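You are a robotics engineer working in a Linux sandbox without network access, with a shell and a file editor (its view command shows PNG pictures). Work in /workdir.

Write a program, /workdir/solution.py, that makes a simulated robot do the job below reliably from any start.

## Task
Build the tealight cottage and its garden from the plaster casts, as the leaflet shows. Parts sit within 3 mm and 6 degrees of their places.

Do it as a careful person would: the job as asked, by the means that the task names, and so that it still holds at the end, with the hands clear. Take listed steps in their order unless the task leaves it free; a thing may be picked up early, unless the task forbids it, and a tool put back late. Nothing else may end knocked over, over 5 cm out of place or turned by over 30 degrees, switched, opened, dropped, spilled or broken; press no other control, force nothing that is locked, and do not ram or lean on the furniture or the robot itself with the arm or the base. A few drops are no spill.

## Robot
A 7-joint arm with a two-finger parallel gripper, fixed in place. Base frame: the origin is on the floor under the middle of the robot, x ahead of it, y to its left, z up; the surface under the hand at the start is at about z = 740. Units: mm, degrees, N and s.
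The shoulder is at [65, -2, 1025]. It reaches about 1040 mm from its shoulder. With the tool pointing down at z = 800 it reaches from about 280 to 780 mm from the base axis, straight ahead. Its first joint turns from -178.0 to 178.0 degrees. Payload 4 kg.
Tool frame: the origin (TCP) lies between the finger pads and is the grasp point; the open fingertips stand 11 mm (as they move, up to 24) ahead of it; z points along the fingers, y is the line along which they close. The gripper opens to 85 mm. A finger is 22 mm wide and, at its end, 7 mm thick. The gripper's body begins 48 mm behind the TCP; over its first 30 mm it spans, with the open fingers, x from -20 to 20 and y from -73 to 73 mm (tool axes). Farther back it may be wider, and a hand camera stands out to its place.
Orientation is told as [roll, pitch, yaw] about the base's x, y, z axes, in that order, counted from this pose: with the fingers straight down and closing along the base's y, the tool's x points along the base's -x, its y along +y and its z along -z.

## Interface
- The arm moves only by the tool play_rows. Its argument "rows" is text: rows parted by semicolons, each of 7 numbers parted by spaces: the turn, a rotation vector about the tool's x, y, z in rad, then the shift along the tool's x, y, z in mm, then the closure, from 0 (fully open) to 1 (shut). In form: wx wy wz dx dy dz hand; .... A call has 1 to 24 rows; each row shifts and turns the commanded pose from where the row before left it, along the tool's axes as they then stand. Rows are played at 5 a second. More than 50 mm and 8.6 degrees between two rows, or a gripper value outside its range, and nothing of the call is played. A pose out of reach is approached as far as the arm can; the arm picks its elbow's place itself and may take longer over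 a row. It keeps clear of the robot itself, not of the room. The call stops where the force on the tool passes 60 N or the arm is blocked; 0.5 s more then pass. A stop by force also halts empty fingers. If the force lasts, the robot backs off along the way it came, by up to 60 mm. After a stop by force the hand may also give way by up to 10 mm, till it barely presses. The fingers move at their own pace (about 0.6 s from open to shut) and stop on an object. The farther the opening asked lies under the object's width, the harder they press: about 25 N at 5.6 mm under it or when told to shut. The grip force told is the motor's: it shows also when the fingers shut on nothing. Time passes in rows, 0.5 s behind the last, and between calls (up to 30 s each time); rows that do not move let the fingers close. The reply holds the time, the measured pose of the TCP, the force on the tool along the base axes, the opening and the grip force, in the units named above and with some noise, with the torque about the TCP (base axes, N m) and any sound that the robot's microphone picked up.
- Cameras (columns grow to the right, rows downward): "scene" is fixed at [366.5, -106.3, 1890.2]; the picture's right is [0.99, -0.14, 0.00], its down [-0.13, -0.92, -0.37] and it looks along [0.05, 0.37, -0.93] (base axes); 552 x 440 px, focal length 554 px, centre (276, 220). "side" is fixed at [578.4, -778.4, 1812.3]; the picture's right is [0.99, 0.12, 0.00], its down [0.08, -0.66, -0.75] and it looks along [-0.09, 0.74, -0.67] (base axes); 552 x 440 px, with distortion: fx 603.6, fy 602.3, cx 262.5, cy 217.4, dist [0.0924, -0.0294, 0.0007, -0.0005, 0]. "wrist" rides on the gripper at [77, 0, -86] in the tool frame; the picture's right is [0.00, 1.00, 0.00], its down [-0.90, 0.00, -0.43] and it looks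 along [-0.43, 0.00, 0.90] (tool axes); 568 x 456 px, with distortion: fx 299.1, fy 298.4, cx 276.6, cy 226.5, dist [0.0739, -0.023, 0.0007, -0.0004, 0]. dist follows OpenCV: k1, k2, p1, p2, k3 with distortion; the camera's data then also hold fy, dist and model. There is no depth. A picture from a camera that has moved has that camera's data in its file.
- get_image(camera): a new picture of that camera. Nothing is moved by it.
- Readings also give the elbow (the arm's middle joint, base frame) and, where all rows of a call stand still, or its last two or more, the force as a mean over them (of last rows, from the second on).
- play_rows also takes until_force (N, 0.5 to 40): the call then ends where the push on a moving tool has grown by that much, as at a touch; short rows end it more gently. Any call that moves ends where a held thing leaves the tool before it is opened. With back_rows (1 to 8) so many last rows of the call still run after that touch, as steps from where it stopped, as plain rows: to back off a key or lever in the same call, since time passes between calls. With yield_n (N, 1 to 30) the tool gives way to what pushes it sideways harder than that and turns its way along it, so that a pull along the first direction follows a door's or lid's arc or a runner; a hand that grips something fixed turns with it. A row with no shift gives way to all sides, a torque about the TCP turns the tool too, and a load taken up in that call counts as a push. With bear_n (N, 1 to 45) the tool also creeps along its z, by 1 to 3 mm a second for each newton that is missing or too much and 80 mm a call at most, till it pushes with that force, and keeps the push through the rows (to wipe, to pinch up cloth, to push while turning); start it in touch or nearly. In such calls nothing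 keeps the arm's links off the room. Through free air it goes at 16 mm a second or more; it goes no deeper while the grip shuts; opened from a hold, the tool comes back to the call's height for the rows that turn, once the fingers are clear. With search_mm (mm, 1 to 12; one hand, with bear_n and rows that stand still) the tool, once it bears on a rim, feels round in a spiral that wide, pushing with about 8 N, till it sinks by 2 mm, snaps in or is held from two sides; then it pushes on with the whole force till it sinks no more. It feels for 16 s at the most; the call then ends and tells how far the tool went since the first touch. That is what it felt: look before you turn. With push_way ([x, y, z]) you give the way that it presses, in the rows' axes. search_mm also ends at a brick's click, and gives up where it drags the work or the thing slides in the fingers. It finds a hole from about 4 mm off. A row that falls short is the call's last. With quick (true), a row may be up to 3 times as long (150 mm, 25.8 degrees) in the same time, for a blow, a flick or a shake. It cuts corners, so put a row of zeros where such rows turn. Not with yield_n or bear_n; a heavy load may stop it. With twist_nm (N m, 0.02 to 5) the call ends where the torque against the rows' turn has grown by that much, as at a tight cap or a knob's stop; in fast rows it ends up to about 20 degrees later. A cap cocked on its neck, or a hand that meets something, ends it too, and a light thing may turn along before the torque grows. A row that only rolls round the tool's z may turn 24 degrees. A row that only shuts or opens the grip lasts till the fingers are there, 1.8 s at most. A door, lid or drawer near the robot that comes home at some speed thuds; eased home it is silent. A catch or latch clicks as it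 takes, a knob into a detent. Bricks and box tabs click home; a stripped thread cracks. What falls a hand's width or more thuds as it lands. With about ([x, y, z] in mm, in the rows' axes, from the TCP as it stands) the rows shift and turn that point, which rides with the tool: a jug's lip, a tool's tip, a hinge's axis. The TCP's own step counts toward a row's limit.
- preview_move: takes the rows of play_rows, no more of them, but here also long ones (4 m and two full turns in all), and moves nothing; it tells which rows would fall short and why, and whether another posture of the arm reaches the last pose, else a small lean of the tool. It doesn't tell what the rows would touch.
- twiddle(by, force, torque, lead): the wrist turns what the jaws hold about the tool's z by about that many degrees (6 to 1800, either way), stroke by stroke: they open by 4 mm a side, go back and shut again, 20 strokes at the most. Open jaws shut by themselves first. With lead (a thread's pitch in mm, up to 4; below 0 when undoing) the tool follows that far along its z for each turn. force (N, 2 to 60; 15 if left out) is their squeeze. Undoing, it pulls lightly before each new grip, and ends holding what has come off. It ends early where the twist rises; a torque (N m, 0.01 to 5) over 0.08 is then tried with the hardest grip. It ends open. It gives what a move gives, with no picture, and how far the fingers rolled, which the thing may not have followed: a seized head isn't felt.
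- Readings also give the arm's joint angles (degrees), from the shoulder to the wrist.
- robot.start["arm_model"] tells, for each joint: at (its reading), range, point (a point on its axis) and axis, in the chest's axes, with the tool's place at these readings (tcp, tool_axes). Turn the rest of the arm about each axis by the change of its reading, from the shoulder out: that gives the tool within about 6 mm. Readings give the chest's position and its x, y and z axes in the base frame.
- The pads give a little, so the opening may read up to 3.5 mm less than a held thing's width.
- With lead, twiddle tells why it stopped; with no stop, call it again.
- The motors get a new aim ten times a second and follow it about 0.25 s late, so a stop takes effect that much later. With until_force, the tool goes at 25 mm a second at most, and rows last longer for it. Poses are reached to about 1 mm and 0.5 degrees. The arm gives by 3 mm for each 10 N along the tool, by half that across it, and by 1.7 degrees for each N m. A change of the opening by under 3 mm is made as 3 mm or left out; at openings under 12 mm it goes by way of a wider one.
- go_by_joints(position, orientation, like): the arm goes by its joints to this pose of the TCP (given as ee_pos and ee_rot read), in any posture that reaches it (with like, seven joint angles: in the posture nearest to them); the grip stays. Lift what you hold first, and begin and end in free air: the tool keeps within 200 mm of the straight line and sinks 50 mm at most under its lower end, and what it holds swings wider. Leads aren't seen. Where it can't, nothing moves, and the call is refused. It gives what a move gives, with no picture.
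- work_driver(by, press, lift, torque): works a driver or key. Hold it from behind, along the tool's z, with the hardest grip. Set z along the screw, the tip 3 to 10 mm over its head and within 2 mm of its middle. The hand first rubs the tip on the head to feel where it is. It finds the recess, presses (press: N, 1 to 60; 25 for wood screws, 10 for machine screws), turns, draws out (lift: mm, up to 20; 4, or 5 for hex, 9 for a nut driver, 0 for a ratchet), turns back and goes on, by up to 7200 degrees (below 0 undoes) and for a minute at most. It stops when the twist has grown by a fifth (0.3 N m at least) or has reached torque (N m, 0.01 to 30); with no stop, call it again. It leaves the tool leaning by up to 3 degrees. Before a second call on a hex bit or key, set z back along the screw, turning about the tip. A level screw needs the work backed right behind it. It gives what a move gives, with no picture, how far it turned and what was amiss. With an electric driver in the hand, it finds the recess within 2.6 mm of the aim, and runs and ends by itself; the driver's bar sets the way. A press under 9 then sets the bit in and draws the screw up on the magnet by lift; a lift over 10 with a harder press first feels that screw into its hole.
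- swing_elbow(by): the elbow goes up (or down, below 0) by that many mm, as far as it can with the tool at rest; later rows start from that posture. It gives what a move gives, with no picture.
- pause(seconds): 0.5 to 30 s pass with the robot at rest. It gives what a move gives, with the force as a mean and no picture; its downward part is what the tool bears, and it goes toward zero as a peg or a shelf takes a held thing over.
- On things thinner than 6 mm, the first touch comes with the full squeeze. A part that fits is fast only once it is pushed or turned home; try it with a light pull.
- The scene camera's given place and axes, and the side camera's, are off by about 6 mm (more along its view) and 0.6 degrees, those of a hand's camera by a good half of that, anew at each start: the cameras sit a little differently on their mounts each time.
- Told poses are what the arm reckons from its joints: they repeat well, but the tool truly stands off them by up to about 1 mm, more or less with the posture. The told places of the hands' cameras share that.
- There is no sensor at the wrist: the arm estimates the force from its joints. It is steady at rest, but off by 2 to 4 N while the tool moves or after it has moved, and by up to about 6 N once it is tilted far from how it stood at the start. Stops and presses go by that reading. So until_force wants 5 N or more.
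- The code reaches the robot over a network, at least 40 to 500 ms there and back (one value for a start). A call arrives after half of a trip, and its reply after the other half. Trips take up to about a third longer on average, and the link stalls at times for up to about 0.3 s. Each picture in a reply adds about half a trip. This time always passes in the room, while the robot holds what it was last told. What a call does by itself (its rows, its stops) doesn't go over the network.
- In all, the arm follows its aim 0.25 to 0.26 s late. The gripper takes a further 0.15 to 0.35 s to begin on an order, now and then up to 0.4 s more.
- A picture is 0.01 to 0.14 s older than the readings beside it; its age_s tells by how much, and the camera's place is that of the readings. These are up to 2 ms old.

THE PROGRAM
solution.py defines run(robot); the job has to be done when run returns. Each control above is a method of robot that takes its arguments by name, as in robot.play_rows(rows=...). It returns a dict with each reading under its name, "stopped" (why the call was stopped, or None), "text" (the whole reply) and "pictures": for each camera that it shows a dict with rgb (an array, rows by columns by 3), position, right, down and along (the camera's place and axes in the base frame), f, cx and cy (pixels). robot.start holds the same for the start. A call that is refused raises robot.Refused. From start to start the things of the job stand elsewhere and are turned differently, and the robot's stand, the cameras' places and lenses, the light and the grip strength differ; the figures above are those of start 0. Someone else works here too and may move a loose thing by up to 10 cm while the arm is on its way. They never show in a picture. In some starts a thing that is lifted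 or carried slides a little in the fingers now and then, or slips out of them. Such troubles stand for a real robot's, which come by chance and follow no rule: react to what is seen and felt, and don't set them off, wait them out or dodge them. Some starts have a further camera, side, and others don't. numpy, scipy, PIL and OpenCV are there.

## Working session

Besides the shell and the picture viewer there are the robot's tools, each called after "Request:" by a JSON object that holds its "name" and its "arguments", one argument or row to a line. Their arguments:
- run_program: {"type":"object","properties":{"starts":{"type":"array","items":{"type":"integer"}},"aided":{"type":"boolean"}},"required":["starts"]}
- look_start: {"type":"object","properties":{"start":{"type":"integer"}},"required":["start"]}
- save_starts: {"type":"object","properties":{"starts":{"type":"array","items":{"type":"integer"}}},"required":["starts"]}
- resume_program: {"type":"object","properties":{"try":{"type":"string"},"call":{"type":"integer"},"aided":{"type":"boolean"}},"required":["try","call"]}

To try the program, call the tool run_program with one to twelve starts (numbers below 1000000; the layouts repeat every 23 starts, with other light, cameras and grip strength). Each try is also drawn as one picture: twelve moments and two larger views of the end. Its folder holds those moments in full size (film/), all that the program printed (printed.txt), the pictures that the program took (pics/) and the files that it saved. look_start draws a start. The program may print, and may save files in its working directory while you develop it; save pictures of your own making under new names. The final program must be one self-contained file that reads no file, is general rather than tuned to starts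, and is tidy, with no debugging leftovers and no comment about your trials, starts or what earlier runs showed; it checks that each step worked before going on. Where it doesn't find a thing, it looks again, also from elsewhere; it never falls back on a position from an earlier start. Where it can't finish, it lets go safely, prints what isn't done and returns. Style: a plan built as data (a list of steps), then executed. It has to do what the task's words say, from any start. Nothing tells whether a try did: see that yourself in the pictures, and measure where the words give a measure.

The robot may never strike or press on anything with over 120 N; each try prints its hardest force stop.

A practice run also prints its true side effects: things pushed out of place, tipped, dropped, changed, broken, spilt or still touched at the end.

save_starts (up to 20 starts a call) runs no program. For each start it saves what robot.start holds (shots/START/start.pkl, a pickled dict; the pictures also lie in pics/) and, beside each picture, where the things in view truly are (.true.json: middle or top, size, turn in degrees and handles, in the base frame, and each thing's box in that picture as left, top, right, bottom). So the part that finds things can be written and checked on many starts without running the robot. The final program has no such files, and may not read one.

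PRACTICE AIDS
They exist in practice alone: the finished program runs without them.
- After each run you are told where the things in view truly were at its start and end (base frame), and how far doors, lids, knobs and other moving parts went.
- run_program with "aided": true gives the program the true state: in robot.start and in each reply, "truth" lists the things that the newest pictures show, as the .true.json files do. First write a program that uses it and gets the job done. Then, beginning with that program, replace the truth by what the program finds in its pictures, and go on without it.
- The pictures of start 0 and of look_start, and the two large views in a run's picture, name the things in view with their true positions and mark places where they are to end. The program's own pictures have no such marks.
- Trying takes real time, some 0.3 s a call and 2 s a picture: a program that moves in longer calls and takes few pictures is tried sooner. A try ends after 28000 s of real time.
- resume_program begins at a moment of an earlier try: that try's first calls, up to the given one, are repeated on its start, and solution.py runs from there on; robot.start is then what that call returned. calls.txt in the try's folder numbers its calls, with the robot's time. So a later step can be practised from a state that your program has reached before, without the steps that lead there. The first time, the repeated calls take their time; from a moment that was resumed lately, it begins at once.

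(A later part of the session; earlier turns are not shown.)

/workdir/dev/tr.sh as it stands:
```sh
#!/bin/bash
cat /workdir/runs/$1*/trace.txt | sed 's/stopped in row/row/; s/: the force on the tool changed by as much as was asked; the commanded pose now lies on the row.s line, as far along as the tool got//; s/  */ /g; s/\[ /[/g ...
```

```bash
cd /workdir; dev/tr.sh 012 | grep -e pressed -e STEP -e grasp -e verify -e cpu| cut -c1-130; dev/tr.sh 012 | grep miss | awk '{printf "%s ",$NF}'
```

```text
STEP tealight
grasp True 1.6 38.2 lean 0 0
pressed None [1.1 0.6 2.2] [-0.54 -0.19 0.27] depth 5.8
[10/29] verify tealight 0.8 [-0.04 -0.35 -0.01 -0.05 -0.13 0.03]
STEP front left post
grasp True 0.0 17.8 lean 0 0
pressed None [-1.5 1.4 1.5] [0.2 0.32 -0.06] depth 8.8
[17/36] verify front left post 0.93 [-0. 0.22 -0.06 0.17 -0.07 -0.54]
STEP front right post
grasp True 0.0 17.8 lean 0 0
pressed None [-0.4 0.6 2.7] [0.03 0.12 -0.11] depth 8.8
[28/47] verify front right post 0.92 [-0.08 0.69 -0.11 0.4 0.23 -0.51]
STEP back right post
grasp True 0.2 17.8 lean 10 10
pressed None [0.1 0.7 0.4] [-0.03 -0.18 0.03] depth 8.8
[39/57] verify back right post 0.95 [-0.12 -0.21 -0.05 -0.02 -0.01 -0.1]
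STEP back left post
grasp True 0.2 17.8 lean 10 10
pressed row 8 [0.8 0.4 2.] [-0.19 -0.12 0.64] depth 8.8
[45/63] verify back left post 0.94 [-0.11 0.27 0.06 0.05 -0.03 -1.06]
STEP window wall
grasp True 0.0 6.85 lean 0 0
pressed None [0.1 0.4 2.3] [-0.02 0.2 0.85] depth 56
[67/73] verify window wall 0.96 [0.23 -0.14 0.22 0.12 0.09 0.]
STEP left wall
grasp True 0.0 6.85 lean 0 0
pressed None [-1.1 1.1 0.8] [0.49 -0.25 0.5] depth 56
[92/86] verify left wall 1.0 [-0.42 -0.19 -0.22 0.14 0.29 -0.64]
STEP right wall
grasp True 0.0 6.85 lean 0 0
pressed None [-0.1 0.9 2.7] [-0.08 -0.07 -0.13] depth 56
[102/92] verify right wall 0.98 [-0.07 0.22 0.48 -0.13 -0.25 -0.62]
STEP door wall
grasp True 0.0 6.85 lean 0 0
pressed None [1.5 0.2 1.2] [-0.6 -0.47 0.73] depth 56
[124/102] verify door wall 0.99 [0.15 -0.09 -0.2 0.05 -0.1 -0.93]
STEP left gable
grasp True 0.0 18 lean 0 0
pressed None [0.5 0. 2.5] [-0.49 0.21 0.54] depth 7.2
[134/108] verify left gable 0.87 [-0.27 0. 0.01 0.08 0.04 -0.28]
STEP right gable
grasp True 0.0 18 lean 0 0
pressed None [0.7 0. 2.6] [0.1 0.05 0.73] depth 7.2
[153/117] verify right gable 0.89 [0.13 -0.15 0.03 0. -0.15 -0.31]
STEP ridge
grasp True 1.5 15.7 lean 0 0
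pressed None [-1.2 1.2 3.6] [0.11 -0.4 1.01] depth 22.3
[169/125] verify ridge 0.87 [-0.05 -0.44 1.01 -0.04 0.32 0.02]
STEP back slab
grasp False 0.9 22 lean 10 10
cpu 43
1.78 0.62 0.53 0.53 0.36 0.17 1.42 0.14 0.65 0.65 0.72 0.49 0.37 0.28 1.06 0.45 0.58 0.42 0.53 0.61 1.53 0.11 1.38 0.68 0.79 0.46 0.59 0.44 0.34 0.41 0.35 0.33 0.41 0.75 1.26 0.27 0.99 0.46 0.76 0.58 0.45 0.24 1.01 0.23 1.79 0.92 0.92 0.43 0.24 1.95 0.70 0.52 0.26 
```

```bash
cd /workdir; ls; wc -l src/*.py; cat src/0_head.py src/a_geom.py src/b_view.py
```

```text
dev
pics
runs
shots
solution.py
src
start0
view
   17 src/0_head.py
  190 src/a_geom.py
  145 src/b_view.py
  130 src/c_kit.py
  214 src/d_hand.py
  234 src/e_find.py
  169 src/f_plan.py
  365 src/g_build.py
 1464 total
import itertools
from collections import namedtuple
from functools import cached_property, lru_cache

import cv2
import numpy as np
from scipy.spatial import ConvexHull, cKDTree
from scipy.spatial.transform import Rotation

PIXEL_ORIGIN = -0.5
CHROMA_WEIGHT = 1.5
EDGE_FLOOR = 3.0
EDGE_SIGMA = 1.0


def trace(*words, show=None):
    pass
# ---------------------------------------------------------------- geometry

UP = np.array([0.0, 0.0, 1.0])
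TOOL_DOWN = np.diag([-1.0, 1.0, -1.0])


def unit(v):
    v = np.asarray(v, float)
    return v / np.maximum(np.linalg.norm(v, axis=-1, keepdims=True), 1e-12)


def wrap(angle, period=360.0):
    return (angle + period / 2) % period - period / 2


def pose(position=(0, 0, 0), rotation=None):
    T = np.eye(4)
    T[:3, 3] = position
    if rotation is not None:
        T[:3, :3] = rotation
    return T


def spin(vector):
    """The rotation matrix of a rotation vector in degrees."""
    return cv2.Rodrigues(np.radians(np.asarray(vector, float)))[0]


def shift(x=0.0, y=0.0, z=0.0):
    return pose((x, y, z))


def turn(x=0.0, y=0.0, z=0.0):
    return pose(rotation=spin((x, y, z)))


def flat(x, y, z, yaw):
    return pose((x, y, z), spin((0, 0, yaw)))


def inv(T):
    return pose(-T[:3, :3].T @ T[:3, 3], T[:3, :3].T)


def apply(T, points):
    return np.asarray(points, float) @ T[:3, :3].T + T[:3, 3]


def nudge(d):
    """The small motion of six numbers: a shift in mm, then a rotation vector in degrees."""
    return pose(d[:3], spin(d[3:6]))


def offset(A, B):
    """The six numbers d with B = A @ nudge(d)."""
    D = inv(A) @ B
    return np.r_[D[:3, 3], Rotation.from_matrix(D[:3, :3]).as_rotvec(degrees=True)]


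def heading(v):
    return float(np.degrees(np.arctan2(v[1], v[0])))


def lean(T):
    """Degrees between a frame's z and the vertical."""
    return float(np.degrees(np.arccos(np.clip(T[2, 2], -1, 1))))


class Solid:
    """The convex hull of some points: material, or with hole=True a cavity inside one other solid."""

    def __init__(self, points, hole=False, paint=None):
        self.points = np.asarray(points, float)
        self.hole, self.paint = hole, paint
        self.hull = ConvexHull(self.points)
        equations = self.hull.equations
        self.planes = equations[np.unique(np.round(equations, 3) + 0.0, axis=0, return_index=True)[1]]

    def moved(self, T):
        return Solid(apply(T, self.points), self.hole, self.paint)

    def edges(self):
        """Yields each edge's ends and the normals of the two faces that meet there."""
        hull = self.hull
        for i, corners in enumerate(hull.simplices):
            for k, j in enumerate(hull.neighbors[i]):
                n1, n2 = hull.equations[i, :3], hull.equations[j, :3]
                if j > i and n1 @ n2 < 0.9999:
                    a, b = sorted(np.delete(corners, k))
                    yield self.points[a], self.points[b], n1, n2

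    @cached_property
    def ways(self):
        """The directions of its long edges."""
        ways = [unit(b - a) for a, b, _, _ in self.edges() if np.linalg.norm(b - a) > 12]
        kept = [UP]
        for way in ways:
            if np.abs(np.array(kept) @ way).max() < 0.97:
                kept.append(way)
        return np.array(kept)

    def depth(self, points):
        """How far points lie inside; below zero outside."""
        return -(points @ self.planes[:, :3].T + self.planes[:, 3]).max(axis=-1)

    def chord(self, eye, points):
        """The share of each line from the eye to a point that runs through the solid."""
        start = self.planes[:, :3] @ eye + self.planes[:, 3]
        rate = (points - eye) @ self.planes[:, :3].T
        rate[np.abs(rate) < 1e-9] = 1e-9
        t = -start / rate
        enter = np.where(rate < 0, t, 0).max(axis=1).clip(0, 1)
        leave = np.where(rate > 0, t, 1).min(axis=1).clip(0, 1)
        return np.maximum(leave - enter, 0)


def span(v):
    return (-v / 2, v / 2) if np.isscalar(v) else v


def box(x, y, z, **kind):
    """Each argument is a range, or a width about zero."""
    return Solid([(a, b, c) for a in span(x) for b in span(y) for c in span(z)], **kind)


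def lathe(profile, x=0.0, y=0.0, sides=24, **kind):
    """A convex body of revolution from (radius, height) pairs."""
    angles = np.arange(sides) * 2 * np.pi / sides
    grow = 2 / (1 + np.cos(np.pi / sides))
    return Solid([(x + grow * r * np.cos(a), y + grow * r * np.sin(a), z) for r, z in profile for a in angles], **kind)


def prism(outline, x, **kind):
    """A convex outline in y and z, drawn out along x."""
    return Solid([(a, b, c) for a in span(x) for b, c in outline], **kind)


class Shape:
    """A body made of solids, with points along all of its creases and outlines."""

    def __init__(self, solids, step=2.0):
        self.solids = solids
        self.material = [s for s in solids if not s.hole]
        self.corners = np.vstack([s.points for s in self.material])
        self.centre = (self.corners.min(0) + self.corners.max(0)) / 2
        self.radius = np.linalg.norm(self.corners - self.centre, axis=1).max()
        self.step = step

    def inside(self, points):
        return sum((s.depth(points) > 0) * (-1 if s.hole else 1) for s in self.solids) > 0

    @cached_property
    def marks(self):
        """Edge points, their tangents, the normals beside them, and whether they are creases."""
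        rows = []
        for solid in self.solids:
            for a, b, n1, n2 in solid.edges():
                length = np.linalg.norm(b - a)
                count = max(1, int(length / self.step))
                if length > 0.3:
                    rows += [np.r_[a + (b - a) * (i + 0.5) / count, (b - a) / length, n1, n2] for i in range(count)]
        rows = np.array(rows)
        points, tangents, n1, n2 = np.split(rows, 4, axis=1)
        angles = (np.arange(24) + 0.5) * np.pi / 12
        ring = np.cos(angles)[:, None, None] * n1 + np.sin(angles)[:, None, None] * np.cross(tangents, n1)
        filled = self.inside(points + 0.1 * ring).sum(axis=0)
        crease = (n1 * n2).sum(1) < np.cos(np.radians(24))
        keep = (filled > 0) & (filled < 24) & ((filled != 12) | ~crease)
        keep[np.setdiff1d(np.arange(len(rows)), np.unique(np.round(points, 2) + 0.0, axis=0, return_index=True)[1])] = False
        return points[keep], tangents[keep], n1[keep], n2[keep], crease[keep]

    def hides(self, eye, points):
        """Which points the body hides from the eye (all in its own frame)."""
        reach = np.linalg.norm(points - eye, axis=1)
        along = np.clip((points - eye) @ (self.centre - eye) / reach ** 2, 0, 1)
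        near = np.linalg.norm(eye + along[:, None] * (points - eye) - self.centre, axis=1) < self.radius + 1
        hidden = np.zeros(len(points), bool)
        if near.any():
            through = sum(s.chord(eye, points[near]) * (-1 if s.hole else 1) for s in self.solids)
            hidden[near] = through * reach[near] > 0.2
        return hidden

    def seen_from(self, eye):
        """The edge points and tangents that show from an eye in the body's frame."""
        points, tangents, n1, n2, crease = self.marks
        sight = eye - points
        shown = crease | ((n1 * sight).sum(1) * (n2 * sight).sum(1) < 0)
        points, tangents = points[shown], tangents[shown]
        free = ~self.hides(eye, points)
        return points[free], tangents[free]
# ---------------------------------------------------------------- pictures

class View:
    """One picture with its camera. `told` is the camera's pose as reported, `T` as calibrated."""

    def __init__(self, picture, correction=np.eye(4)):
        self.rgb = np.asarray(picture["rgb"])
        axes = np.array([picture["right"], picture["down"], picture["along"]], float).T
        self.told = pose(picture["position"], Rotation.from_matrix(axes).as_matrix())
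        self.T = self.told @ correction
        self.focal = np.array([picture["f"], picture.get("fy", picture["f"])], float)
        self.middle = np.array([picture["cx"], picture["cy"]], float) + PIXEL_ORIGIN
        self.dist = np.array(picture.get("dist", np.zeros(5)), float)
        self.size = np.array(self.rgb.shape[1::-1])
        self.screens = []

    @property
    def eye(self):
        return self.T[:3, 3]

    def pixels(self, local):
        """Pixels of points in the camera's frame."""
        k1, k2, p1, p2, k3 = self.dist
        z = np.maximum(local[..., 2], 1e-3)
        x, y = np.clip(local[..., 0] / z, -1.6, 1.6), np.clip(local[..., 1] / z, -1.6, 1.6)
        r2 = x * x + y * y
        radial = 1 + r2 * (k1 + r2 * (k2 + r2 * k3))
        u = x * radial + 2 * p1 * x * y + p2 * (r2 + 2 * x * x)
        v = y * radial + p1 * (r2 + 2 * y * y) + 2 * p2 * x * y
        return np.stack([u, v], axis=-1) * self.focal + self.middle

    def project(self, points):
        return self.pixels(apply(inv(self.T), points))

    def within(self, pixels, margin=0):
        return ((pixels >= margin) & (pixels <= self.size - 1 - margin)).all(axis=-1)

    def rays(self, pixels):
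        plain = (np.asarray(pixels, float).reshape(-1, 1, 2) - self.middle) / self.focal
        plain = cv2.undistortPoints(plain, np.eye(3), self.dist).reshape(-1, 2)
        return np.c_[plain, np.ones(len(plain))] @ self.T[:3, :3].T

    def on_level(self, pixels, z):
        rays = self.rays(pixels)
        return self.eye + rays * ((z - self.eye[2]) / np.minimum(rays[:, 2:], -1e-3))

    @cached_property
    def tones(self):
        """Brightness and two colour differences, as floats."""
        return cv2.cvtColor(self.rgb.astype(np.float32), cv2.COLOR_RGB2YCrCb)

    def sample(self, image, pixels, how=cv2.INTER_LINEAR):
        grid = pixels.reshape(-1, pixels.shape[-2], 2).astype(np.float32)
        values = cv2.remap(image, grid[..., 0], grid[..., 1], how, borderMode=cv2.BORDER_REPLICATE)
        return values.reshape(pixels.shape[:-1] + image.shape[2:])

    def edges_of(self, shape, T, others=()):
        """A placed shape's visible edge points (own frame), with their pixels and normals in the picture."""
        points, tangents = shape.seen_from(apply(inv(T), self.eye))
        world = apply(T, points)
        pixels = self.project(world)
        way = self.project(world + 0.2 * tangents @ T[:3, :3].T) - pixels
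        keep = self.within(pixels, 4) & (apply(inv(self.T), world)[:, 2] > 20)
        normals = unit(way)[:, ::-1] * (1, -1)
        for other, place in list(others) + self.screens:
            if keep.any():
                back = inv(place)
                keep[keep] = ~other.hides(apply(back, self.eye), apply(back, world[keep]))
        weights = np.minimum(np.linalg.norm(way, axis=1) / 0.2 * shape.step / 3, 1)
        return points[keep], pixels[keep], normals[keep], weights[keep]

    def find_edges(self, pixels, normals, reach):
        """Looks along the normals for steps in the picture: their distances and strengths."""
        steps = np.arange(-reach - 1, reach + 1.01, 0.5)
        across = pixels[:, None] + steps[:, None] * normals[:, None]
        along = (normals[:, ::-1] * (1, -1))[:, None]
        profile = sum(self.sample(self.tones, across + k * along, cv2.INTER_CUBIC) for k in (-1.3, 0, 1.3)) / 3
        slope = (profile[:, 3:] + profile[:, 2:-1] - profile[:, 1:-2] - profile[:, :-3]) / 2
        strength = np.sqrt(slope[..., 0] ** 2 + CHROMA_WEIGHT * (slope[..., 1:] ** 2).sum(-1))
        places = (steps[1:-2] + steps[2:-1]) / 2
        left, mid, right = strength[:, :-2], strength[:, 1:-1], strength[:, 2:]
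        merit = np.sqrt(mid) * ((mid >= left) & (mid > right)) * np.exp(-0.5 * (places[1:-1] / (0.6 * reach)) ** 2)
        rows, best = np.arange(len(pixels)), merit.argmax(axis=1)
        a, b, c = left[rows, best], mid[rows, best], right[rows, best]
        found = places[1:-1][best] + 0.25 * (a - c) / np.minimum(a - 2 * b + c, -1e-6)
        return np.clip(found, -reach, reach), b * (merit[rows, best] > 0)


def crowded(pixels, normals, gap=2.6):
    """Marks edge points that have another edge running close beside them in the picture."""
    marks = np.zeros(len(pixels), bool)
    i, j = cKDTree(pixels).query_pairs(5.0, output_type="ndarray").T
    apart = np.abs(((pixels[j] - pixels[i]) * normals[i]).sum(1))
    sideways = np.abs(((pixels[j] - pixels[i]) * normals[i][:, ::-1] * (1, -1)).sum(1))
    close = (np.abs((normals[i] * normals[j]).sum(1)) > 0.9) & (apart > 0.35 + 0.2 * sideways) & (apart < gap)
    marks[i[close]] = marks[j[close]] = True
    return marks


Fit = namedtuple("Fit", "values support spread error")


def fit_edges(scenes, sigmas, start=None, reaches=(6, 4, 2.5, 2, 2)):
    """Finds the numbers that lay the models' edges on those of the pictures.

    scenes(values) lists (view, camera pose, shape, pose, other bodies); sigmas tell how far each
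    number is expected to lie from zero. The result also holds the share of the edges that were met,
    their scatter in pixels and each number's standard error.
    """
    sigmas = np.asarray(sigmas, float)
    free = np.flatnonzero(sigmas > 0)
    values = np.zeros(len(sigmas)) if start is None else np.array(start, float)
    error = sigmas.copy()
    for reach in reaches:
        targets = []
        for view, camera, shape, T, others in scenes(values):
            view.T = camera
            points, pixels, normals, weights = view.edges_of(shape, T, others)
            if len(points):
                weights = weights * np.where(crowded(pixels, normals), 0.1, 1)
                found, strength = view.find_edges(pixels, normals, reach)
                clear = strength ** 2 / (strength ** 2 + EDGE_FLOOR ** 2)
                targets.append((points, normals, (pixels * normals).sum(1) + found, weights, clear))
            else:
                targets.append((points, normals, weights, weights, weights))
        weights, clear = (np.concatenate([t[k] for t in targets]) for k in (3, 4))
        if weights.sum() < 5:
            return Fit(values, 0.0, 9.0, sigmas)

        def misses(trial):
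            return np.concatenate([(view.pixels(apply(inv(camera) @ T, t[0])) * t[1]).sum(1) - t[2]
                                   for (view, camera, _, T, _), t in zip(scenes(trial), targets)])

        miss = misses(values)
        slopes = np.stack([(misses(values + 0.01 * np.eye(len(values))[k]) - miss) / 0.01 for k in free], axis=1)
        step = np.zeros(len(free))
        for scale in np.geomspace(reach / 2, reach / 6, 6):
            trust = weights * clear / (1 + ((miss + slopes @ step) / scale) ** 2) ** 2 / EDGE_SIGMA ** 2
            normal = slopes.T @ (slopes * trust[:, None]) + np.diag(sigmas[free] ** -2.0)
            step = -np.linalg.solve(normal, slopes.T @ (trust * miss) + values[free] / sigmas[free] ** 2)
        values[free] += step
        miss = miss + slopes @ step
        error[free] = np.sqrt(np.diag(np.linalg.inv(normal)))
    met = weights * clear * (np.abs(miss) < 0.8)
    return Fit(values, float(met.sum() / weights.sum()), float(np.sqrt((met * miss ** 2).sum() / max(met.sum(), 1e-6))), error)
```

```bash
cd /workdir; cat src/c_kit.py src/d_hand.py
```

```text
# ---------------------------------------------------------------- the kit and the plan

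TABLE = 740.0
ROUND = tuple(range(0, 360, 15))

# A way to hold a part: the axis along which the jaws close, the part's width there, the outline of
# the faces that the pads meet (in the other two axes), spots on them to aim at, and a cost.
Grip = namedtuple("Grip", "axis width face spots cost")


def patch(u, v):
    (u0, u1), (v0, v1) = span(u), span(v)
    return [(u0, v0), (u1, v0), (u1, v1), (u0, v1)]


class Kind:
    """A sort of thing.

    `tint` is its colour beside the table's, `turns` are the turns about its z that leave it the same,
    and `twins` are poses with the same outline, which only a close look tells apart.
    """

    def __init__(self, name, solids, tint, turns=(0, 180), twins=(), grips=(), step=2.0):
        self.name, self.shape, self.tint = name, Shape(solids, step), np.array(tint)
        self.turns, self.twins, self.grips = turns, twins, grips

    @cached_property
    def rests(self):
        """The different ways in which it can lie on a level top, the upright one first."""
        if not self.grips:
            return [np.eye(4)]
        corners = self.shape.corners
        volumes = [s.hull.volume for s in self.shape.material]
        weight = np.average([s.points.mean(0) for s in self.shape.material], axis=0, weights=volumes)
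        hull, found = Solid(corners), {}
        for plane in sorted(hull.planes, key=lambda p: p[2]):
            down, height = plane[:3], -(plane[:3] @ weight + plane[3])
            if hull.depth(weight + height * down) > -1e-3 and (down[2] < -0.99 or height < 2.2 * np.ptp(corners, axis=0).min()):
                T = pose(rotation=Rotation.align_vectors([-UP], [down])[0].as_matrix())
                T[:3, 3] = -apply(T, self.shape.centre)
                T[2, 3] = -apply(T, corners)[:, 2].min() + T[2, 3]
                found.setdefault((round(height / 1.5), round(down[2] * 3)), T)
        return list(found.values())


def wall(name, length):
    return Kind(name, [box(length, 6.85, (0, 55.4))], (-0.43, 0.0, 0.2), grips=[
        Grip(1, 6.85, patch(length, (0, 55.4)), [(0, 46), (-14, 46), (14, 46), (-length / 2 + 9, 28), (length / 2 - 9, 28)], 0.0),
        Grip(0, length, patch(6.85, (0, 55.4)), [(0, 42), (0, 28)], 1.5),
        Grip(2, 55.4, patch(length, 6.85), [(0, 0), (-length / 4, 0), (length / 4, 0)], 2.0)])


def both_sides(solid):
    return [solid, solid.moved(turn(z=180))]


BASE = Kind("base", [box(200, 162, (0, 16)), lathe([(19.6, 10.2), (19.6, 16)], 0, 23, sides=36, hole=True)]
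            + [box((x - 9.3, x + 9.3), (y - 9.3, y + 9.3), (7.2, 16), hole=True) for x in (-48, 48) for y in (-9, 55)]
            + [lathe([(11.5, 8.2), (11.5, 16)], x, -33, hole=True) for x in (-78, 78)]
            + [box((x - 28.45, x + 28.45), (-70.85, -63.15), (8.2, 16), hole=True) for x in (-44, 44)],
            (-0.69, 0.3, 0.0), turns=(0,), twins=[turn(z=180)])
SLOTS = [shift(0, y, 8) for y in range(-100, 101, 40)]
RACK = Kind("rack", [box(100, 244, (2, 18))] + [box(100, (y - 4.6, y + 4.6), (8, 18), hole=True) for y in range(-100, 101, 40)],
            (-0.4, 0.0, -0.5), step=3.0)
TEALIGHT = Kind("tealight", [lathe([(19.1, 0), (19.1, 16.5)], sides=36), lathe([(2.4, 16.5), (4.6, 23.4), (0, 34)], sides=12)],
                (-0.31, 0.0, 0.33), turns=ROUND, step=3.0, grips=[Grip(1, 38.2, patch(9, (0, 16.5)), [(0, 12)], 0.0)])
POST = Kind("post", [box(17.8, 17.8, (0, 64.6)), box((5, 8.9), 8.2, (0, 64.6), hole=True), box(8.2, (5, 8.9), (0, 64.6), hole=True),
                     lathe([(2.9, 64.6), (2.9, 69.3), (1.75, 72)], sides=12)],
            (-0.4, 0.0, -0.6), turns=(0,), twins=[turn(z=a) for a in (90, 180, 270)], step=1.5,
            grips=[Grip(axis, 17.8, patch(17.8, (0, 64.6)), [(0, 52), (0, 43), (0, 33)], 0.0) for axis in (0, 1)])
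SIDE_WALL, DOOR_WALL, WINDOW_WALL = wall("side wall", 52.7), wall("door wall", 84.5), wall("window wall", 84.5)
GABLE = Kind("gable", [prism([(-46, 0), (46, 0), (46, 7.5), (8.5, 36.7), (-8.5, 36.7), (-46, 7.5)], 18),
                       lathe([(2.95, 36.7), (2.95, 56), (1.77, 59)], sides=12)]
             + both_sides(prism([(46, 0), (46, 7.5), (50.3, 12.6), (53.1, 10.2), (51.5, 0)], 18)), (-0.44, 0.0, 0.05),
             grips=[Grip(0, 18, [(-46, 0), (46, 0), (46, 7.5), (8.5, 36.7), (-8.5, 36.7), (-46, 7.5)], [(0, 22)], 0.0),
                    Grip(2, 36.7, patch(18, (4, 8.5)), [(0, 14)], 2.0)])
RIDGE = Kind("ridge", [box(123.6, 15.7, (0, 11.4))] + both_sides(lathe([(3.7, 0), (3.7, 11.4)], 48, sides=16, hole=True)),
             (-0.37, -0.03, -0.4), grips=[Grip(1, 15.7, patch(123.6, (0, 11.4)), [(0, 7)], 0.0),
                                        Grip(2, 11.4, patch(80, 15.7), [(0, 0)], 1.0)])
DORMER = [(-14, 9.5), (-3.3, 22.3), (12.5, 9.5)]
SLAB = Kind("slab", [box(123.5, 46, (4, 9.5)),
                     Solid([(x, y, z) for x in (-11, 11) for y, z in DORMER] + [(0, 0.2, 27), (0, 22.2, 9.5)])]
            + both_sides(box((32.5, 37.5), 35, (0, 4))), (-1.16, -0.24, -0.25), turns=(0,), twins=[turn(z=180)],
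            grips=[Grip(0, 22, DORMER, [(-2, 15)], 0.0), Grip(1, 46, patch(123.5, (4, 9.5)), [(0, 7)], 0.5)])
POT = Kind("chimney pot", [lathe([(7.45, 0), (7.45, 19.3)]), lathe([(9, 19.3), (9, 23.9)]),
                           lathe([(3.55, 0), (3.55, 19.3)], sides=16, hole=True), lathe([(3.55, 19.3), (3.55, 23.9)], sides=16, hole=True)],
           (-0.8, -0.12, -0.7), turns=ROUND, grips=[Grip(1, 18, patch(6, (19.3, 23.9)), [(0, 21.6)], 0.0)])
FENCE = Kind("fence", [box(56, 7, (0, 11))]
             + [Solid([(x + u, y, z) for u, z in [(-3.45, 11), (3.45, 11), (3.45, 28), (0, 32), (-3.45, 28)] for y in (-3, 3)])
                for x in range(-24, 25, 12)], (-0.35, 0.0, 0.2), step=1.5,
             grips=[Grip(1, 6, patch(56, (12, 29)), [(0, 22)], 0.0), Grip(0, 55, patch(6, (12, 28)), [(0, 22)], 0.5)])
FIR = Kind("fir", [lathe([(10.9, 0), (10.9, 17.7)]), lathe([(12.2, 17.7), (15.2, 19.6), (10.3, 30.2)]),
                   lathe([(10.3, 30.2), (12.4, 32.2), (7.2, 42.5)]), lathe([(7.2, 42.5), (9, 44.5), (0, 60)])],
           (-0.32, 0.35, -0.9), turns=ROUND, grips=[Grip(1, 30.4, patch(7, (17.6, 21.6)), [(0, 19.6)], 0.0)])
RACKED = [FENCE, SIDE_WALL, DOOR_WALL, WINDOW_WALL]
PARTS = [TEALIGHT, POST, GABLE, RIDGE, SLAB, POT, FIR] + RACKED


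class Step:
    """One part to set: its place in the base's frame, how far it slides in along its own z, and the
    earlier steps whose parts carry or guide it."""

    def __init__(self, name, kind, place, depth, guides=()):
        self.name, self.kind, self.place, self.depth, self.guides = name, kind, place, depth, guides


ROOF = shift(0, -46, 79.5) @ turn(x=38) @ shift(0, 23.9, -4)
PLAN = [
    Step("tealight", TEALIGHT, flat(0, 23, 10.2, 0), 5.8),
    Step("front left post", POST, flat(-48, -9, 7.2, 0), 8.8),
    Step("front right post", POST, flat(48, -9, 7.2, 90), 8.8),
    Step("back right post", POST, flat(48, 55, 7.2, 180), 8.8),
    Step("back left post", POST, flat(-48, 55, 7.2, 270), 8.8),
    Step("window wall", WINDOW_WALL, flat(0, 55, 16, 0), 56, ("back left post", "back right post")),
    Step("left wall", SIDE_WALL, flat(-48, 23, 16, 90), 56, ("front left post", "back left post")),
    Step("right wall", SIDE_WALL, flat(48, 23, 16, 90), 56, ("front right post", "back right post")),
    Step("door wall", DOOR_WALL, flat(0, -9, 16, 0), 56, ("front left post", "front right post")),
    Step("left gable", GABLE, flat(-48, 23, 72, 0), 7.2, ("front left post", "back left post")),
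    Step("right gable", GABLE, flat(48, 23, 72, 0), 7.2, ("front right post", "back right post")),
    Step("ridge", RIDGE, flat(0, 23, 108.7, 0), 22.3, ("left gable", "right gable")),
    Step("back slab", SLAB, flat(0, 23, 0, 180) @ ROOF, 7, ("left gable", "right gable")),
    Step("front slab", SLAB, flat(0, 23, 0, 0) @ ROOF, 7, ("left gable", "right gable")),
    Step("left chimney pot", POT, flat(-48, 23, 120.2, 0), 11, ("left gable",)),
    Step("right chimney pot", POT, flat(48, 23, 120.2, 0), 11, ("right gable",)),
    Step("left fence", FENCE, flat(-44, -67, 8.2, 0), 7.8),
    Step("right fence", FENCE, flat(44, -67, 8.2, 0), 7.8),
    Step("left fir", FIR, flat(-78, -33, 8.2, 0), 7.8),
    Step("right fir", FIR, flat(78, -33, 8.2, 0), 7.8),
]
STEPS = {step.name: step for step in PLAN}
# ---------------------------------------------------------------- the hand and the arm

CAMERA_MOUNT = pose((76.6, 0, -86.4), spin((0, -25.5, 0)) @ spin((0, 0, 90)))
WIDEST = 85.0
PAD_WIDTH, PAD_LENGTH = 22.0, 37.3
SHIFT_STEP, TURN_STEP = 1.0, 0.5


def fingertips(opening):
    """How far the fingertips stand ahead of the TCP; the fingers swing on links."""
    return np.sqrt(57.5 ** 2 - (opening / 2 - 5.7) ** 2) - 33.2


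def link(a, b, radius, width):
    """A bar between two pivots in y and z."""
    angles = np.arange(8) * np.pi / 4
    return prism([(y + radius * np.cos(t), z + radius * np.sin(t)) for y, z in (a, b) for t in angles], width)


def pad_outline(opening):
    """A pad's face in the tool's x and z."""
    tip, edge = fingertips(opening), PAD_WIDTH / 2
    half = [(edge, tip - PAD_LENGTH), (edge, tip - 3.6), (edge - 1.1, tip - 1.1), (edge - 3.6, tip)]
    return np.array(half + [(-x, z) for x, z in half[::-1]])


@lru_cache(maxsize=None)
def hand_shape(opening):
    """The gripper at a whole-numbered opening, with its cameras and the wrist."""
    tip, y = fingertips(opening), opening / 2
    swing = 0.8 * (1 - opening / WIDEST)
    elbow = (30.6 + 31.5 * np.cos(swing) + 4.1 * np.sin(swing), -83.5 + 31.5 * np.sin(swing) - 4.1 * np.cos(swing))
    finger = [Solid([(x, y + thick, z) for x, z in pad_outline(opening) for thick in (0, 6.6)]),
              box(15, (y + 6.6, y + 13.5), (tip - 40, tip - 5)),
              link((y + 8, tip - 44.5), (y + 24, tip - 51), 6.5, 28),
              link((y + 25.5, tip - 51), elbow, 7.5, 26),
              link((y + 8, tip - 44.5), (13.2, -77.5), 6.5, 39)]
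    body = [prism([(-16, -50), (16, -50), (-43, -85), (43, -85), (-38, -108), (38, -108)], 36),
            lathe([(38, -105), (39, -262)], sides=12), lathe([(60, -258), (60, -360)], sides=12),
            box((-55, -30), 36, (-125, -86)), box((30, 82), 94, (-170, -144)), box((35, 70), 12, (-130, -102)),
            box(27, 27, (-28, -2)).moved(CAMERA_MOUNT)]
    return Shape(finger + [s.moved(turn(z=180)) for s in finger] + body, step=4.0)


@lru_cache(maxsize=None)
def finger_screen(opening):
    """The fingers, slightly enlarged, as they block the hand camera's view."""
    solids = hand_shape(opening).solids[:11]
    return Shape([Solid(s.points + 0.7 * np.sign(s.points - s.points.mean(0))) for s in solids])


class Trouble(Exception):
    """A step has gone wrong in a way that a fresh look and another attempt may mend."""


class Arm:
    """Moves the tool, and keeps its last measured pose."""

    def __init__(self, robot):
        self.robot = robot
        model = robot.start["arm_model"]
        joints = np.array(model["point"]) + robot.start["chest position"]
        self.shoulder = np.r_[joints[0, :2], joints[1, 2]]
        self.upper, self.fore = np.linalg.norm(joints[3] - joints[1]), np.linalg.norm(joints[5] - joints[3])
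        self.wrist = np.linalg.norm(np.subtract(model["tcp"], model["point"][5]))
        self.correction = np.eye(4)
        self.bias = np.zeros(3)
        self.closure = 0.0
        self.note(robot.start)

    def note(self, reply):
        self.pose = pose(np.array(reply["ee_pos"]) + self.bias, from_euler(reply["ee_rot"]))
        self.opening = reply["opening"]
        self.force = np.array(reply["ft_force"])
        self.roll = reply["joint angles"][6]

    def look(self):
        """A picture from the hand; it also tells the tool's pose more finely than the readings do."""
        view = View(self.robot.get_image(camera="wrist")["pictures"]["wrist"], self.correction)
        view.tool, view.opening = view.told @ inv(CAMERA_MOUNT), self.opening
        view.screens = [(finger_screen(int(round(self.opening))), view.tool)]
        self.bias = self.bias + view.tool[:3, 3] - self.pose[:3, 3]
        self.pose = view.tool
        return view

    def posture(self, T):
        """With the elbow up: the stretch left in the arm, the wrist's bend and the last joint's roll."""
        T = np.asarray(T)
        z = T[..., :3, 2]
        span = T[..., :3, 3] - self.wrist * z - self.shoulder
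        length = np.linalg.norm(span, axis=-1, keepdims=True)
        along = span / length
        above = unit(UP - along * along[..., 2:])
        cosine = np.clip((self.fore ** 2 + length ** 2 - self.upper ** 2) / (2 * self.fore * length), -1, 1)
        forearm = along * cosine - above * np.sqrt(1 - cosine ** 2)
        hinge = unit(np.cross(forearm, z))
        bend = np.degrees(np.arccos(np.clip((forearm * z).sum(-1), -1, 1)))
        roll = np.degrees(np.arctan2((hinge * T[..., :3, 0]).sum(-1), -(hinge * T[..., :3, 1]).sum(-1)))
        return self.upper + self.fore - length[..., 0], bend, roll

    def strain(self, T):
        """How awkward poses are for the arm: 0 if easy, infinite if out of its reach."""
        slack, bend, roll = self.posture(T)
        radius = np.linalg.norm((np.asarray(T)[..., :3, 3] - self.wrist * np.asarray(T)[..., :3, 2] - self.shoulder)[..., :2], axis=-1)
        cost = (np.maximum(35 - slack, 0) / 30 + np.maximum(np.abs(roll) - 130, 0) / 30
                + np.maximum(bend - 100, 0) / 15 + np.maximum(30 - bend, 0) / 15)
        beyond = (slack < 7) | (slack > 475) | (radius < 130) | (bend > 113) | (bend < 10) | (np.abs(roll) > 168)
        return np.where(beyond, np.inf, cost)

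    def polar(self, T, roll=None):
        """A pose as azimuth, radius, height, the tool's lean (two numbers) and its twist."""
        v = T[:3, 3] - self.shoulder
        local = spin((0, 0, -heading(v))) @ T[:3, :3]
        tilt = unit(np.cross(-UP, local[:, 2])) * np.degrees(np.arccos(np.clip(-local[2, 2], -1, 1)))
        twist = heading((spin(-tilt) @ local)[:, 0])
        roll = float(self.posture(T)[2]) if roll is None else roll
        return np.array([heading(v), np.hypot(*v[:2]), T[2, 3], tilt[0], tilt[1], roll + wrap(twist - roll)])

    def from_polar(self, q):
        around = spin((0, 0, q[0]))
        return pose(np.r_[self.shoulder[:2] + q[1] * around[:2, 0], q[2]],
                    around @ spin((q[3], q[4], 0)) @ spin((0, 0, q[5] + 180)) @ TOOL_DOWN)

    def arc(self, start, goal, roll=None, pace=1.0):
        """Poses round the robot from one pose to another, which keep the last joint within its range."""
        a, b = self.polar(start, roll), self.polar(goal)
        d = b - a
        distance = np.linalg.norm([np.radians(d[0]) * max(a[1], b[1]), d[1], d[2]])
        angle = abs(d[0] + d[5]) + 2 * np.hypot(d[3], d[4]) + abs(d[0]) * np.radians(max(np.hypot(*a[3:5]), np.hypot(*b[3:5])))
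        return [self.from_polar(a + d * t) for t in eased(max(distance / 45, angle / 7.8) / pace)]

    def within_reach(self, T):
        """The pose, drawn toward the robot as far as the arm's length requires."""
        inward = unit((self.shoulder - T[:3, 3]) * (1, 1, 0))
        for _ in range(4):
            T = shift(*inward * max(9 - self.posture(T)[0], 0)) @ T
        return T

    def rows(self, start, poses):
        """The text of the rows; what rounding takes from one row is given to the next."""
        rows = []
        for T in poses:
            d = offset(start, T)
            way, turned = d[:3].round(1), np.radians(d[3:]).round(3)
            start = start @ nudge(np.r_[way, np.degrees(turned)])
            rows.append("%.3f %.3f %.3f %.1f %.1f %.1f %.3f" % (*turned, *way, self.closure))
        return ";".join(rows)

    def play(self, poses, rest=0, **options):
        """Runs through poses and stands still for some rows. Returns why the arm stopped early, if it did."""
        start = self.pose
        poses = list(poses) + [(list(poses) or [start])[-1]] * rest
        for chunk in np.array_split(np.arange(len(poses)), -(-len(poses) // 24)):
            part = [poses[i] for i in chunk]
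            reply = self.robot.play_rows(rows=self.rows(start, part), **options)
            self.note(reply)
            start = part[-1]
            miss = offset(start, self.pose)
            if reply["stopped"] or np.linalg.norm(miss[:3]) > 12 or np.linalg.norm(miss[3:]) > 4:
                return reply["stopped"] or "fell short"
        return None

    def move(self, poses, rest=1, **options):
        stopped = self.play(poses, rest, **options)
        if stopped:
            raise Trouble(f"the arm stopped: {stopped}")

    def nearest(self, goal, points, weights, way):
        """The arm moves by whole steps only. This is the pose among them that best brings some points on the
        tool onto the lines through their goals; a slight lean makes up for a fraction of a step."""
        now, wanted = euler(self.pose), apply(goal, points)
        steps = np.round(wrap(euler(goal) - now) / TURN_STEP) + list(itertools.product(range(-2, 3), repeat=3))
        options = []
        for angles in now + TURN_STEP * steps:
            T = pose(self.pose[:3, 3], from_euler(angles))
            needed = np.average(wanted - apply(T, points), axis=0, weights=weights)
            T = shift(*np.round(needed / SHIFT_STEP) * SHIFT_STEP) @ T
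            options.append((stray(T, goal, points, weights, way) ** 2 + (0.12 * np.linalg.norm(offset(goal, T)[3:])) ** 2, T))
        return min(options, key=lambda option: option[0])[1]

    def jaws(self, opening):
        self.closure = float(np.clip(1 - opening / WIDEST, 0, 1))
        self.play([], rest=1)
        self.play([], rest=1)

    def by_joints(self, T):
        self.note(self.robot.go_by_joints(position=T[:3, 3].tolist(), orientation=euler(T).tolist()))


def euler(T):
    return Rotation.from_matrix(T[:3, :3] @ TOOL_DOWN).as_euler("xyz", degrees=True)


def from_euler(angles):
    return Rotation.from_euler("xyz", angles, degrees=True).as_matrix() @ TOOL_DOWN


def stray(T, goal, points, weights, way):
    """How far some points on the tool lie beside the lines through their goals, as a root mean square."""
    beside = np.cross(apply(T, points) - apply(goal, points), way)
    return np.sqrt(np.average((beside ** 2).sum(1), weights=weights))


def line(start, goal, step=25.0):
    d = offset(start, goal)
    rows = max(np.linalg.norm(d[:3]) / step, np.linalg.norm(d[3:]) / 6)
    return [start @ nudge(d * t) for t in eased(rows)] if rows > 0.01 else []


def eased(rows):
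    """Shares of a way, row by row, that start and end softly; no step is longer than 1 / rows."""
    count = int(np.ceil(rows))
    steps = np.ones(max(count, 1)) if count < 2 else np.r_[0.3, 0.7, np.ones(count - 2), 0.65, 0.35, 0.1]
    return np.cumsum(steps) / steps.sum()
```

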